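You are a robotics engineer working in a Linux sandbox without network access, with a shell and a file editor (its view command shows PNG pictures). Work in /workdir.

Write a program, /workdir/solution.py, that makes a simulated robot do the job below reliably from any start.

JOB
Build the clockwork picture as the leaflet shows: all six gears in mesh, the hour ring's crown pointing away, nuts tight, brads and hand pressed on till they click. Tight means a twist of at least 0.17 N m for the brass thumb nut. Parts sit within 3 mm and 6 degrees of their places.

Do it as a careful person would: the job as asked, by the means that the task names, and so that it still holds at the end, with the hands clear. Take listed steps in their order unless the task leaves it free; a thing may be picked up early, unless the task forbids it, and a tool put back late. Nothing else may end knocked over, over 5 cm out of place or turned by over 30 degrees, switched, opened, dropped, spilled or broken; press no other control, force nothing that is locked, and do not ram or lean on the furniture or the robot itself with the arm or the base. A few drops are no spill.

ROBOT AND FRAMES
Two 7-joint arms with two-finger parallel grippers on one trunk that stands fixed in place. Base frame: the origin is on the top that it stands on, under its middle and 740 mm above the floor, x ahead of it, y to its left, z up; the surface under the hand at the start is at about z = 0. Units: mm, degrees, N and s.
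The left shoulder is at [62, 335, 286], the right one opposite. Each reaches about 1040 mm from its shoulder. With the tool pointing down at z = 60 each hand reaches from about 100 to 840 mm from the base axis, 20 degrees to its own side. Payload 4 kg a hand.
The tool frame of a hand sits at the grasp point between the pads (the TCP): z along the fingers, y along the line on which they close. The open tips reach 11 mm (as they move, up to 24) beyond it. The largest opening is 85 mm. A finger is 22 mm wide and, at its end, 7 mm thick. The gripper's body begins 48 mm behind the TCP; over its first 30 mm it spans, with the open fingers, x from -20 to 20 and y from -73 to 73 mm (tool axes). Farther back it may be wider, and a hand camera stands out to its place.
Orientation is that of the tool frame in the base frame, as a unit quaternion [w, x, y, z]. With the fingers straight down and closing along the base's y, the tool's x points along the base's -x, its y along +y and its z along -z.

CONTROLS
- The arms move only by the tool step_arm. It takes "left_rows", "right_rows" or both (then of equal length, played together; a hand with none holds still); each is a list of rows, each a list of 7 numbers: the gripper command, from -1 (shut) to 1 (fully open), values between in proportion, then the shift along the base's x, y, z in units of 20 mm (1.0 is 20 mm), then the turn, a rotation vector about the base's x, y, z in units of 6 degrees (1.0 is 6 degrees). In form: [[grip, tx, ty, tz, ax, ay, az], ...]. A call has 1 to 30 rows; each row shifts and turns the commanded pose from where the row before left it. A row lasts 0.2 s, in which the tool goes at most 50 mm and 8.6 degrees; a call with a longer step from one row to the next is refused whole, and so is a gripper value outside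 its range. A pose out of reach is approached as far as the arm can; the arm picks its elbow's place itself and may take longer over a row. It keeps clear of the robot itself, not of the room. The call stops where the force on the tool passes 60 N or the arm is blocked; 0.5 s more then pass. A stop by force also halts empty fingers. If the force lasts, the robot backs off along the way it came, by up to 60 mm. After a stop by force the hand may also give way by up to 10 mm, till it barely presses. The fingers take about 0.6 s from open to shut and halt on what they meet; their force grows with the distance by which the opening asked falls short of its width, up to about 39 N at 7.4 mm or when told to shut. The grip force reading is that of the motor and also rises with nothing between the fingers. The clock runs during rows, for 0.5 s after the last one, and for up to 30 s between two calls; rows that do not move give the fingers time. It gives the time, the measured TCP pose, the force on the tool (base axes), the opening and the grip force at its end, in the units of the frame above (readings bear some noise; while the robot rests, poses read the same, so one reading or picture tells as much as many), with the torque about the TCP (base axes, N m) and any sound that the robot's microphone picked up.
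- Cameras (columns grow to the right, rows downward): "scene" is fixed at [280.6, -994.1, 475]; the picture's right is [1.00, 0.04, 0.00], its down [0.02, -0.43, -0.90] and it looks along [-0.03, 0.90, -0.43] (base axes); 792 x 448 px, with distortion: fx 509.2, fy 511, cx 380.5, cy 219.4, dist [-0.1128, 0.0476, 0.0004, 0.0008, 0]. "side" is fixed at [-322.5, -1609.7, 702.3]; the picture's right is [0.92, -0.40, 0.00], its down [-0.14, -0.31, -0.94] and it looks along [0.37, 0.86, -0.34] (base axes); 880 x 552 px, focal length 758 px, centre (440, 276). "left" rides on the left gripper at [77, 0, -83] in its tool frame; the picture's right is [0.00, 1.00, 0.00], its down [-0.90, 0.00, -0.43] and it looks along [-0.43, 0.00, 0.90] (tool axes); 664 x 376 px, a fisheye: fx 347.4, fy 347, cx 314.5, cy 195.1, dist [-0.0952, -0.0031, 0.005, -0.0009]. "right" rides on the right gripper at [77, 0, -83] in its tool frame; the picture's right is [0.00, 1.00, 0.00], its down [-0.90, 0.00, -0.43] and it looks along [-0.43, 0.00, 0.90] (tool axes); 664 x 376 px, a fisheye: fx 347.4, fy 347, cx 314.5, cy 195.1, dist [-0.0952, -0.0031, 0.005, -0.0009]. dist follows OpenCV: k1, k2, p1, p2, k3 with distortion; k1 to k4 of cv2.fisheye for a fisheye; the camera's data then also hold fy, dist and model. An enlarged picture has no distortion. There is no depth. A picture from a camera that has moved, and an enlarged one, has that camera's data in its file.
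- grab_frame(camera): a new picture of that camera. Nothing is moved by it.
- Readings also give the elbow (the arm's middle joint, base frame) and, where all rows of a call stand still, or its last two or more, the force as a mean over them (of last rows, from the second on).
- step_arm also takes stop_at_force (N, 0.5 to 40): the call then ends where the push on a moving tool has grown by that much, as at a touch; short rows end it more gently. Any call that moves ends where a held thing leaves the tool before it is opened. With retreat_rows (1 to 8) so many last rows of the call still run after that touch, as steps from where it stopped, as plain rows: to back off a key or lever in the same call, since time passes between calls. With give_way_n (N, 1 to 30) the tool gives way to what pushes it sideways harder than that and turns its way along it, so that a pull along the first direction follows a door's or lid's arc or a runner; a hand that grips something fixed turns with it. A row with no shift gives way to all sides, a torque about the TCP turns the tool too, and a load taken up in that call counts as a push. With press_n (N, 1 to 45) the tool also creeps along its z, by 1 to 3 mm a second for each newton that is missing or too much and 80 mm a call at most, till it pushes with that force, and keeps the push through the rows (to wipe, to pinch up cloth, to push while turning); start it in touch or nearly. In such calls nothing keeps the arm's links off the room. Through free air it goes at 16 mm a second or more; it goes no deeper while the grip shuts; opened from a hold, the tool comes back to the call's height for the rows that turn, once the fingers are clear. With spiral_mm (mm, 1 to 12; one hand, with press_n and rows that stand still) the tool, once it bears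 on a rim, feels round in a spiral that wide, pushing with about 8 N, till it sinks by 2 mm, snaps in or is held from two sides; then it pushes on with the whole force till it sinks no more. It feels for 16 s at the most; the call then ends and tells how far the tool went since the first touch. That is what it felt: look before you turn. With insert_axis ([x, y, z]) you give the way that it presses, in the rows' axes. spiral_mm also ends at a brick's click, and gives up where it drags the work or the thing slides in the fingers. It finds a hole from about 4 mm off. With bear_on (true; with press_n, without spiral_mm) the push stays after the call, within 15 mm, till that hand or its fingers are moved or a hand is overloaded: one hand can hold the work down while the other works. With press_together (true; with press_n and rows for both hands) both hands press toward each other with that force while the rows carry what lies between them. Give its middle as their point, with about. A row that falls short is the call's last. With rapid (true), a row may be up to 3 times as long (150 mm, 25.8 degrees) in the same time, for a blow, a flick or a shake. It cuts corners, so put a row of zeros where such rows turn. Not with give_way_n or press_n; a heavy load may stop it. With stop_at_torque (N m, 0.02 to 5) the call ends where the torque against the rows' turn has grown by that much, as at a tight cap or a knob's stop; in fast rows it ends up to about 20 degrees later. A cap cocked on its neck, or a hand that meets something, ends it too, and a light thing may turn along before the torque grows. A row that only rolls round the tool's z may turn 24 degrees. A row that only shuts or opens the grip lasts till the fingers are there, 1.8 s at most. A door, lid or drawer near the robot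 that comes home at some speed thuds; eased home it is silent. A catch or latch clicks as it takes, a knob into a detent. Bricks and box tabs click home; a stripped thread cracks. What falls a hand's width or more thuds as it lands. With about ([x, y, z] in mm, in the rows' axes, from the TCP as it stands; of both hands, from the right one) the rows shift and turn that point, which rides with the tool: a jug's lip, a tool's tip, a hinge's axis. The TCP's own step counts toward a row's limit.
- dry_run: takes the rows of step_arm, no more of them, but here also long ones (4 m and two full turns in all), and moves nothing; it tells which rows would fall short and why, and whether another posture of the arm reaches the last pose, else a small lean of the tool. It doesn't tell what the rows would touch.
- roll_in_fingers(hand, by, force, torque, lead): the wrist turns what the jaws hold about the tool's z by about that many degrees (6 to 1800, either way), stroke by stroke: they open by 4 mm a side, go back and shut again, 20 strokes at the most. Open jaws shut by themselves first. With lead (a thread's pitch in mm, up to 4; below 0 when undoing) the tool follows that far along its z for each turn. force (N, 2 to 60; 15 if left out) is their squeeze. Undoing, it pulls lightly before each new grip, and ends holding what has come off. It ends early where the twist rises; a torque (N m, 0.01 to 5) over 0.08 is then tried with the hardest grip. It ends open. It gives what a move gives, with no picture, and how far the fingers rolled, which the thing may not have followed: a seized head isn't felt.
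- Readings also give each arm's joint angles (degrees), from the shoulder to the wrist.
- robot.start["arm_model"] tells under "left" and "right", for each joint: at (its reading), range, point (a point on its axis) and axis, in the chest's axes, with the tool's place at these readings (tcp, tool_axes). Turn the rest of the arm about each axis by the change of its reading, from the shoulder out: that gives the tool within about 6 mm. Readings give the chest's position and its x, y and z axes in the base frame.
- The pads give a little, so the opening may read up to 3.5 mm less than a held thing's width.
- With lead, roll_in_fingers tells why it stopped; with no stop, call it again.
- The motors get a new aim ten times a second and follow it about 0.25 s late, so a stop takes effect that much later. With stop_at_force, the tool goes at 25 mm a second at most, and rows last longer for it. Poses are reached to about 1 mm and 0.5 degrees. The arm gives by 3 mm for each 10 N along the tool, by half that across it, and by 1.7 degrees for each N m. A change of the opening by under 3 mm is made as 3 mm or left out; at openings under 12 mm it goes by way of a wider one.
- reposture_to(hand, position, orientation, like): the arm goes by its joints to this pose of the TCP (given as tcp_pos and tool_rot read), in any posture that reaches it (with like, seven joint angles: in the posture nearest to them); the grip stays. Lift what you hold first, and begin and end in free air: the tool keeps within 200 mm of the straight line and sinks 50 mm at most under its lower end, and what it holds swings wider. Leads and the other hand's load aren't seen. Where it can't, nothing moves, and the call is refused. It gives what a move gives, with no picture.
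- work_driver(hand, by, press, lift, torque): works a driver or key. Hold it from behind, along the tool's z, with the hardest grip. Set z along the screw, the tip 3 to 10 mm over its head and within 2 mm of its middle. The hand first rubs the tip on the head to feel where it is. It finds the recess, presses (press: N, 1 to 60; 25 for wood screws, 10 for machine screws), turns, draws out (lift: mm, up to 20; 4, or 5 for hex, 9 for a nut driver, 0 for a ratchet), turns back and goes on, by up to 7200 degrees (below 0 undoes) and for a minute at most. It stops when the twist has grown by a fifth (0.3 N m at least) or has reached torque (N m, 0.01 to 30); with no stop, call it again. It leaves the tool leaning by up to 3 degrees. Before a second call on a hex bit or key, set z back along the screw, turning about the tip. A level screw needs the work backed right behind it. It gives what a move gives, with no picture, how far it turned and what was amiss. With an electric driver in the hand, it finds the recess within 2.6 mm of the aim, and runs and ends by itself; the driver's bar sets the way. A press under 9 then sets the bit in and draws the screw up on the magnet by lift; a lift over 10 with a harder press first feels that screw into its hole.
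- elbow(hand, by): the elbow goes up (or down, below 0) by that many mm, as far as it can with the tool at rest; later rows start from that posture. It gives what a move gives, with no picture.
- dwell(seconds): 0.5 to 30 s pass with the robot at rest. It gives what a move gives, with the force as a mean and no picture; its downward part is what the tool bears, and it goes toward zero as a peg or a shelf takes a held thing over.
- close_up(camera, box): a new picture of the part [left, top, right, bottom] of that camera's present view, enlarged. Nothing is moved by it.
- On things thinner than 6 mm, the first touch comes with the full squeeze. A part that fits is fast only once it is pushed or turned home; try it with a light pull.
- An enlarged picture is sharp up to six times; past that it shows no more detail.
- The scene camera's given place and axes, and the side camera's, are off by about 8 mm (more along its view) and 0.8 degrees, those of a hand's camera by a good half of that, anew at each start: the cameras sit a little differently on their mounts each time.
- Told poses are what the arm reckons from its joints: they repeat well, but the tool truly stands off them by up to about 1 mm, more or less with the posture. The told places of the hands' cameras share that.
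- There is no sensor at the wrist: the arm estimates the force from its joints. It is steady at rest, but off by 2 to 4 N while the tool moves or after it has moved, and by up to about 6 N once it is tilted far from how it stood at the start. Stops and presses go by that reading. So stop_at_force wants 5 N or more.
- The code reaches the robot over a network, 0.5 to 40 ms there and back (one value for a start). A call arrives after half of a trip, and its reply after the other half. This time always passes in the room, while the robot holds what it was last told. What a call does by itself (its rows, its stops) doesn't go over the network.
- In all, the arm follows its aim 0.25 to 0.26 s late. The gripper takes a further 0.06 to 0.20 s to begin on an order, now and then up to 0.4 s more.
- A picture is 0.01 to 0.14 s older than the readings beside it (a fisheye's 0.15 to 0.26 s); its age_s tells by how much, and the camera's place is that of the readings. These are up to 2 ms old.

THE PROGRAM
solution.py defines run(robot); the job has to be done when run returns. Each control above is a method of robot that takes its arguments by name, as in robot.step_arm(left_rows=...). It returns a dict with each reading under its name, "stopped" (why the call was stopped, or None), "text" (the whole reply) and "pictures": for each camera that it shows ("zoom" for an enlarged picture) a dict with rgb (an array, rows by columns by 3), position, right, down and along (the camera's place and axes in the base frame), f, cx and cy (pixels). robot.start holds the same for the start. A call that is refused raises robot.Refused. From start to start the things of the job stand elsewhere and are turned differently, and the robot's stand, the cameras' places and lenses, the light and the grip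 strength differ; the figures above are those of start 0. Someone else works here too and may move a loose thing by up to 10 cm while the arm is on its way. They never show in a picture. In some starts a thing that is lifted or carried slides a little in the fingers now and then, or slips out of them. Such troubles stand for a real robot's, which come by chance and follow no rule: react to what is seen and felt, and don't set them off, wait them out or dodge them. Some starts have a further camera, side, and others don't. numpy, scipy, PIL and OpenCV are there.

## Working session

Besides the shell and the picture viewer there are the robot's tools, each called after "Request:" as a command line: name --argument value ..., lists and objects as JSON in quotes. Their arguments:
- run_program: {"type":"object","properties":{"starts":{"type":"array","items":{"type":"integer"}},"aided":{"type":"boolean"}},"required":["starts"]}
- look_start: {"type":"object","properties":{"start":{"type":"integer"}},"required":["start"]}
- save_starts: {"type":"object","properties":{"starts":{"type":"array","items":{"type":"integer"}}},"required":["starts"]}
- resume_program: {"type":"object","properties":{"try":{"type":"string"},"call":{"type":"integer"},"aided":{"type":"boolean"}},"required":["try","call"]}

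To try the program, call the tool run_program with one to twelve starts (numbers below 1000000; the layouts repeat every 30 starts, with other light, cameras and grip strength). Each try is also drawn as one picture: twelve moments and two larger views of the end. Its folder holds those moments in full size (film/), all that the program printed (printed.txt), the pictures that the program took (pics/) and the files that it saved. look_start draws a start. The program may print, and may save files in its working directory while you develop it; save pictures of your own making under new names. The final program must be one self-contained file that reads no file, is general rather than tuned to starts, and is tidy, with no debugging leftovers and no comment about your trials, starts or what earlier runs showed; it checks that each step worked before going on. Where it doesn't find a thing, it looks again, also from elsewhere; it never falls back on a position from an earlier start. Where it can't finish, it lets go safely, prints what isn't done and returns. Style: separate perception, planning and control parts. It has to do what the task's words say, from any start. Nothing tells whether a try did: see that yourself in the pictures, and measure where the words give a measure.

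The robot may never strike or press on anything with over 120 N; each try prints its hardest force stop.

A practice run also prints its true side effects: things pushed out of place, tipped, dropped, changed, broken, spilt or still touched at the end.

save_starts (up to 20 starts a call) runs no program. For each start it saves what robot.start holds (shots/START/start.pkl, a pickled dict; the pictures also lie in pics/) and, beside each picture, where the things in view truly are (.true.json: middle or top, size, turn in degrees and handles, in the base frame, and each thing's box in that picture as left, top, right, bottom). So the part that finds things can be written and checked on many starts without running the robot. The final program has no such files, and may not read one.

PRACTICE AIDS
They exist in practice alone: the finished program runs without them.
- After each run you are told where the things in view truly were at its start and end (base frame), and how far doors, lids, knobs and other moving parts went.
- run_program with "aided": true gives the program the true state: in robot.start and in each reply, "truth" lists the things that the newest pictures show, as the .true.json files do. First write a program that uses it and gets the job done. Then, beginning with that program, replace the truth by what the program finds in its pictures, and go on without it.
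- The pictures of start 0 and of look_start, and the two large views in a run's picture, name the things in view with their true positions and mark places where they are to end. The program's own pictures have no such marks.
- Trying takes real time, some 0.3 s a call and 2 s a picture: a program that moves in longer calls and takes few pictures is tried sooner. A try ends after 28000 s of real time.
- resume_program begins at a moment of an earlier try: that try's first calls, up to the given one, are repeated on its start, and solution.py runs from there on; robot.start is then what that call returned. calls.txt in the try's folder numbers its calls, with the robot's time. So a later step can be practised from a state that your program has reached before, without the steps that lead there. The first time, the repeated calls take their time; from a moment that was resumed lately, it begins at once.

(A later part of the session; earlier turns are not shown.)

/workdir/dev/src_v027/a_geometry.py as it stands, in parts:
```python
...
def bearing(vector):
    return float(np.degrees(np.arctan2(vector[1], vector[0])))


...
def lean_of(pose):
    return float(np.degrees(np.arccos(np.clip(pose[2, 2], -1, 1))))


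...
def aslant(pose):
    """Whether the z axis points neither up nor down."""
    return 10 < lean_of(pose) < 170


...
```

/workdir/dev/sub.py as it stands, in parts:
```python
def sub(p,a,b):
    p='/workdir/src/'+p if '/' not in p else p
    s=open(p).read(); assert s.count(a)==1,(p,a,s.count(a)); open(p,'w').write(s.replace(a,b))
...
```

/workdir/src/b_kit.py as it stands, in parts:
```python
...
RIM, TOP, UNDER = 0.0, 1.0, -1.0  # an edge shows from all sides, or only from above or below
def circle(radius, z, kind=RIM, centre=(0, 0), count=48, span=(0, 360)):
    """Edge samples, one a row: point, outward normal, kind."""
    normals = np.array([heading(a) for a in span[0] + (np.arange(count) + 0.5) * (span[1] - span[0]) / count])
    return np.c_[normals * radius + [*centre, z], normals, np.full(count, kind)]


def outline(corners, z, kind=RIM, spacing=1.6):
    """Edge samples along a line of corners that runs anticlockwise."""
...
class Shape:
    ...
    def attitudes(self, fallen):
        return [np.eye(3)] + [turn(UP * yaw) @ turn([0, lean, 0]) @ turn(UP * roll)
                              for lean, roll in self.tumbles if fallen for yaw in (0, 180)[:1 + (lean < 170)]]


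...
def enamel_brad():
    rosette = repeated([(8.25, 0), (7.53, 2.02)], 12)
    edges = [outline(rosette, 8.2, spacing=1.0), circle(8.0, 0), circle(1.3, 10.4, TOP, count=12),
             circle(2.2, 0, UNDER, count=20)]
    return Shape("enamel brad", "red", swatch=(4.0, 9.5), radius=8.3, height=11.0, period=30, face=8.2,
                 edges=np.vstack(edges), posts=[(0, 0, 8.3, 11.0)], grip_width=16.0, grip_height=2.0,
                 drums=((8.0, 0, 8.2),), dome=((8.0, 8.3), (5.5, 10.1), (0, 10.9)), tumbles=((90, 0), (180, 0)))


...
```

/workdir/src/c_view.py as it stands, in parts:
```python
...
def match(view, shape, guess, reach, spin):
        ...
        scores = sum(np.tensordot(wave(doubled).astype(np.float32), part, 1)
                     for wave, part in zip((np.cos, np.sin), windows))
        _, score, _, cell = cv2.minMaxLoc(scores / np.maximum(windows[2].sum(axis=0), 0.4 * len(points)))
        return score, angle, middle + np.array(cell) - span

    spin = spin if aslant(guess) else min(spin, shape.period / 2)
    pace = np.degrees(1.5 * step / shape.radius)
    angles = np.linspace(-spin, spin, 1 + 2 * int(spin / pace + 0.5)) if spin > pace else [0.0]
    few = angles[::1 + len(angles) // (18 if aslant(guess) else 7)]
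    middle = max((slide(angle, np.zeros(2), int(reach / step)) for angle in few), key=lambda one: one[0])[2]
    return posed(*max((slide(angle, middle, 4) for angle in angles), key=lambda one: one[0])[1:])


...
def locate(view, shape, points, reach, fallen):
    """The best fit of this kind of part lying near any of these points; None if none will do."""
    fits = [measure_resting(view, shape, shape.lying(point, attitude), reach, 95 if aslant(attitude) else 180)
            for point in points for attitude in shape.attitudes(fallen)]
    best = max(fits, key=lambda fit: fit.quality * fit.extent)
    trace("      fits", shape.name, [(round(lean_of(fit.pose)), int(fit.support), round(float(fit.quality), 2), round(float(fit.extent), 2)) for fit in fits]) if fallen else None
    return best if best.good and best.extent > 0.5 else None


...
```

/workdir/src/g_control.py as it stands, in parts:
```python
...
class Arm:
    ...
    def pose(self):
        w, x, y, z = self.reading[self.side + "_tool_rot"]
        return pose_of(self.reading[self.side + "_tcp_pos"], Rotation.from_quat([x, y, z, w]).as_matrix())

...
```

View /workdir/pics/m.png

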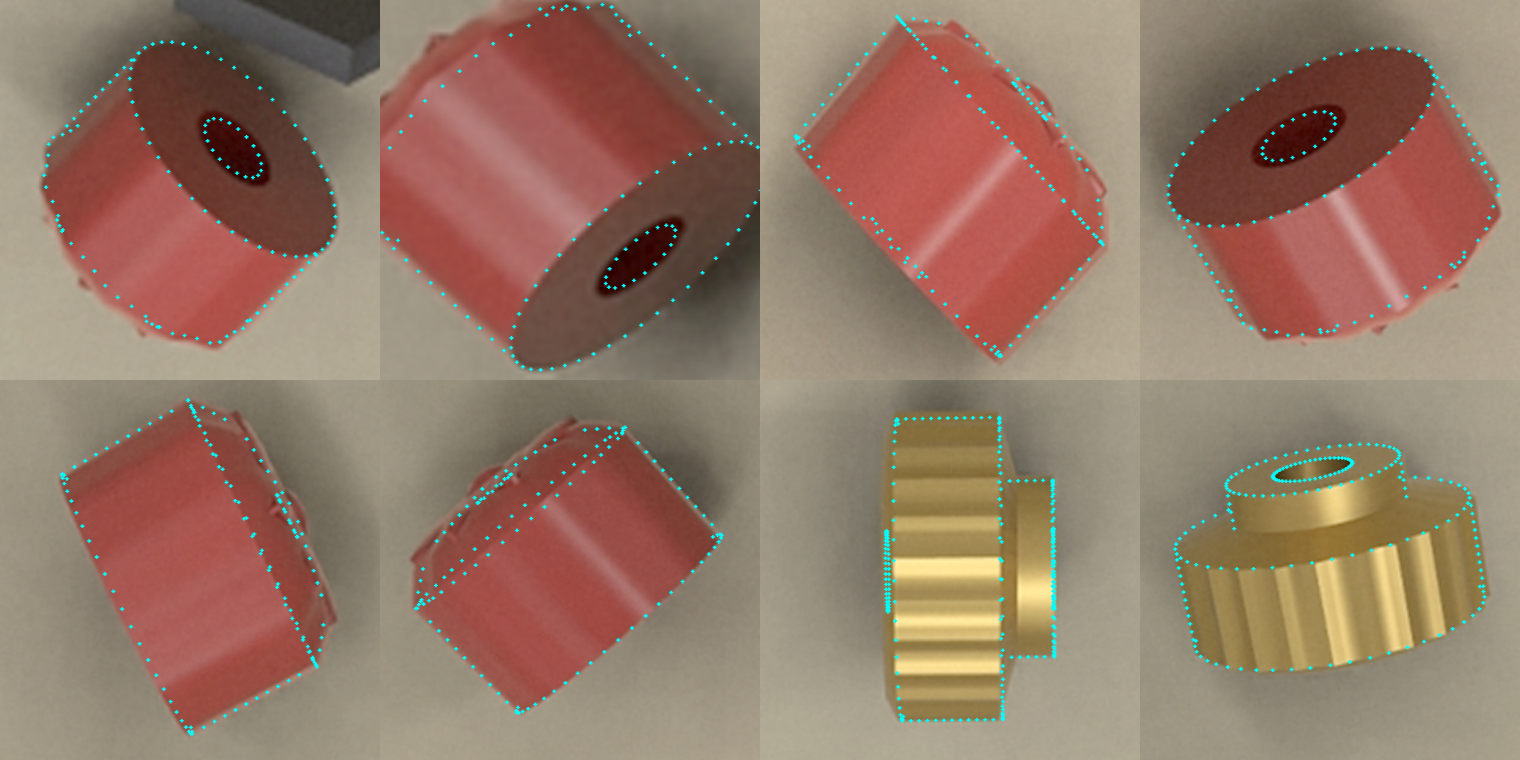

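```bash
cd /workdir; cat > /tmp/e2.py <<'E'
exec(open('/workdir/dev/sub.py').read())
sub('b_kit.py','circle(2.2, 0, UNDER, count=20)]','circle(2.7, 0, UNDER, count=40)]')
sub('b_kit.py','outline(rosette, 8.2, spacing=1.0)','outline(rosette, 8.4, spacing=1.0)')
sub('b_kit.py','circle(1.3, 10.4, TOP, count=12)','circle(1.3, 10.7, TOP, count=12)')
sub('b_kit.py','dome=((8.0, 8.3), (5.5, 10.1), (0, 10.9))','dome=((8.0, 8.5), (5.3, 10.4), (0, 11.1))')
sub('b_kit.py','for yaw in (0, 180)[:1 + (lean < 170)]]','for yaw in range(0, 360 if lean < 170 else 1, 60)]')
sub('c_view.py','95 if aslant(attitude) else 180','32 if aslant(attitude) else 180')
sub('c_view.py','few = angles[::1 + len(angles) // (18 if aslant(guess) else 7)]','few = angles[::1 + len(angles) // 7]')
sub('c_view.py','[(round(lean_of(fit.pose)), int(fit.support), round(float(fit.quality), 2), round(float(fit.extent), 2)) for fit in fits]','[(round(lean_of(fit.pose)), round(bearing(fit.pose[:, 2])), round(float(fit.pose[2,3])), round(float(fit.quality), 2), round(float(fit.extent), 2)) for fit in sorted(fits, key=lambda fit: -fit.quality * fit.extent)[:4]]')
E
python /tmp/e2.py;  python dev/t6.py | paste - - | sed 's/  */ /g' | cut -c1-210
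```

```text
 fits clock hand [(91, 31, 8, 0.82, 0.82), (91, 31, 8, 0.81, 0.81), (88, -149, 8, 0.62, 0.62), (88, -149, 8, 0.61, 0.61)]	 -> clock hand [ 185.66 -283.27 7.99] 31 2.5
 fits clock hand [(91, 31, 8, 0.69, 0.69), (91, 30, 8, 0.65, 0.65), (91, -149, 8, 0.56, 0.56), (88, -147, 7, 0.55, 0.55)]	 -> clock hand [ 186.1 -283.62 7.96] 31 2.5
 fits clock hand [(91, 31, 8, 0.75, 0.75), (91, 31, 8, 0.72, 0.72), (92, -147, 8, 0.64, 0.64), (92, -149, 8, 0.56, 0.56)]	 -> clock hand [ 185.74 -283.67 7.96] 31 2.5
 fits largest brass gear [(0, -41, 0, 0.87, 0.87), (143, 149, 25, 0.38, 0.38), (19, -51, 11, 0.37, 0.37), (144, 133, 25, 0.37, 0.37)]	 -> largest brass gear [ 190.35 -591.96 2.91] -41 2.6
 fits largest brass gear [(0, -169, 0, 0.9, 0.9), (19, -158, 11, 0.35, 0.35), (144, 41, 25, 0.31, 0.31), (19, -153, 11, 0.3, 0.3)]	 -> largest brass gear [ 190.05 -591.92 2.86] -169 2.6
 fits largest brass gear [(0, 31, 0, 0.86, 0.86), (145, -116, 25, 0.39, 0.39), (19, 28, 11, 0.38, 0.38), (20, 40, 11, 0.37, 0.37)]	 -> largest brass gear [ 189.98 -591.9 2.91] 31 3.1
 fits medium brass gear [(178, 160, 14, 0.76, 0.76), (0, 165, 0, 0.34, 0.34), (15, -23, 8, 0.27, 0.27), (17, -14, 8, 0.25, 0.25)]	 -> medium brass gear [ 396.14 -487.19 11.28] 160 2.5
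 fits medium brass gear [(178, 58, 14, 0.74, 0.72), (0, -133, 0, 0.32, 0.32), (21, -134, 8, 0.27, 0.27), (19, -84, 8, 0.25, 0.24)]	 -> medium brass gear [ 396.21 -487.09 11.34] 58 2.7
 fits medium brass gear [(178, -110, 14, 0.75, 0.72), (0, 65, 0, 0.32, 0.31), (22, 93, 8, 0.26, 0.26), (16, 147, 8, 0.24, 0.24)]	 -> medium brass gear [ 395.86 -487.04 11.37] -110 2.5
 fits copper spacer [(90, 51, 8, 0.87, 0.87), (90, -129, 7, 0.86, 0.86), (89, 146, 7, 0.46, 0.46), (88, 141, 7, 0.45, 0.45)]	 -> copper spacer [ 378.56 -637.31 7.51] 51 0.5
 fits copper spacer [(90, 51, 7, 0.95, 0.95), (90, -129, 7, 0.94, 0.94), (92, 141, 8, 0.69, 0.69), (88, -39, 7, 0.68, 0.68)]	 -> copper spacer [ 378.74 -637.24 7.43] 51 0.5
 fits copper spacer [(90, 51, 7, 0.92, 0.92), (90, -129, 7, 0.92, 0.92), (87, -38, 7, 0.67, 0.67), (91, -39, 8, 0.67, 0.67)]	 -> copper spacer [ 378.58 -636.93 7.39] 51 0.5
 fits enamel brad [(90, 178, 8, 0.9, 0.9), (90, -3, 8, 0.79, 0.79), (91, -119, 8, 0.45, 0.45), (90, 68, 8, 0.45, 0.45)]	 -> enamel brad [ 154.56 -262.22 8.11] 178 0.9
 fits enamel brad [(90, 178, 8, 0.85, 0.85), (90, -2, 8, 0.6, 0.6), (92, 94, 8, 0.46, 0.46), (91, 74, 8, 0.43, 0.43)]	 -> enamel brad [ 155.02 -262.11 8.18] 178 0.9
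 fits enamel brad [(90, 177, 8, 0.83, 0.83), (90, -3, 8, 0.7, 0.7), (178, -83, 10, 0.52, 0.52), (91, 93, 8, 0.48, 0.48)]	 -> enamel brad [ 154.92 -262.33 8.05] 177 0.9
 fits brass thumb nut [(91, 63, 13, 0.81, 0.81), (89, -115, 12, 0.57, 0.57), (87, 152, 12, 0.42, 0.42), (87, 150, 12, 0.42, 0.42)]	 -> brass thumb nut [ 315.91 -463.31 12.58] 63 2.0
 fits brass thumb nut [(91, 63, 13, 0.85, 0.85), (92, 152, 13, 0.56, 0.56), (92, 152, 13, 0.55, 0.55), (91, -28, 13, 0.46, 0.46)]	 -> brass thumb nut [ 316.5 -462.92 12.61] 63 2.0
 fits brass thumb nut [(90, 63, 13, 0.76, 0.76), (91, -28, 13, 0.43, 0.43), (91, -28, 13, 0.42, 0.42), (89, -117, 12, 0.4, 0.4)]	 -> brass thumb nut [ 316.36 -463.14 12.62] 63 2.0
 fits enamel brad [(0, 67, 0, 0.64, 0.64), (89, 11, 8, 0.48, 0.48), (179, 152, 11, 0.38, 0.38), (88, 176, 8, 0.37, 0.37)]	 -> enamel brad [ 478.07 -314.46 4.13] 67 1.1
 fits enamel brad [(0, 111, 0, 0.98, 0.98), (180, 87, 11, 0.56, 0.56), (88, 87, 8, 0.48, 0.48), (91, 1, 8, 0.46, 0.46)]	 -> enamel brad [ 477.61 -314.39 4.12] 111 1.1
 fits enamel brad [(89, -117, 8, 0.8, 0.8), (89, -27, 8, 0.48, 0.48), (89, -27, 8, 0.47, 0.47), (91, 60, 8, 0.46, 0.46)]	 -> enamel brad [ 289.53 -399.01 8.15] -117 1.1
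 fits enamel brad [(90, -117, 8, 0.92, 0.92), (90, 63, 8, 0.79, 0.79), (86, -28, 8, 0.49, 0.49), (86, -28, 8, 0.49, 0.49)]	 -> enamel brad [ 289.08 -399.14 8.2 ] -117 1.0
 fits brass thumb nut [(90, 54, 13, 0.54, 0.54), (92, -125, 13, 0.51, 0.51), (92, 149, 13, 0.41, 0.41), (39, 170, 5, 0.39, 0.39)]	 -> None None None 2.1
 fits brass thumb nut [(90, 56, 13, 0.8, 0.8), (89, 148, 12, 0.53, 0.53), (89, 148, 12, 0.52, 0.52), (89, -33, 12, 0.45, 0.45)]	 -> brass thumb nut [ 385.32 -308.87 12.59] 56 2.1
 fits copper spacer [(0, 75, 0, 0.87, 0.82), (90, -25, 7, 0.37, 0.37), (89, 153, 7, 0.34, 0.34), (90, 156, 8, 0.33, 0.33)]	 -> copper spacer [ 230.25 -389.76 7. ] 75 0.6
 fits copper spacer [(0, 92, 0, 0.98, 0.98), (90, 157, 8, 0.51, 0.51), (90, -23, 8, 0.48, 0.48), (90, -34, 7, 0.48, 0.48)]	 -> copper spacer [ 230.29 -389.8 6.99] 92 0.6
 fits enamel brad [(91, -4, 8, 0.79, 0.79), (89, 176, 8, 0.7, 0.7), (84, -94, 8, 0.34, 0.34), (84, -94, 8, 0.34, 0.34)]	 -> enamel brad [444.65 309.61 8.07] -4 1.1
 fits enamel brad [(92, -3, 8, 0.78, 0.78), (87, 177, 8, 0.67, 0.67), (90, -91, 8, 0.3, 0.3), (91, 87, 8, 0.28, 0.28)]	 -> enamel brad [445.15 309.42 8.12] -3 1.0
 fits brass thumb nut [(180, 179, 14, 0.84, 0.84), (0, -7, -3, 0.68, 0.68), (39, 163, 1, 0.49, 0.49), (88, -125, 12, 0.45, 0.45)]	 -> brass thumb nut [264.29 190.64 5.52] 179 2.2
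 fits brass thumb nut [(180, 8, 14, 0.81, 0.81), (10, -8, 0, 0.61, 0.61), (37, -16, 4, 0.44, 0.44), (88, -83, 12, 0.42, 0.42)]	 -> brass thumb nut [263.54 190.7 5.54] 8 2.2
```

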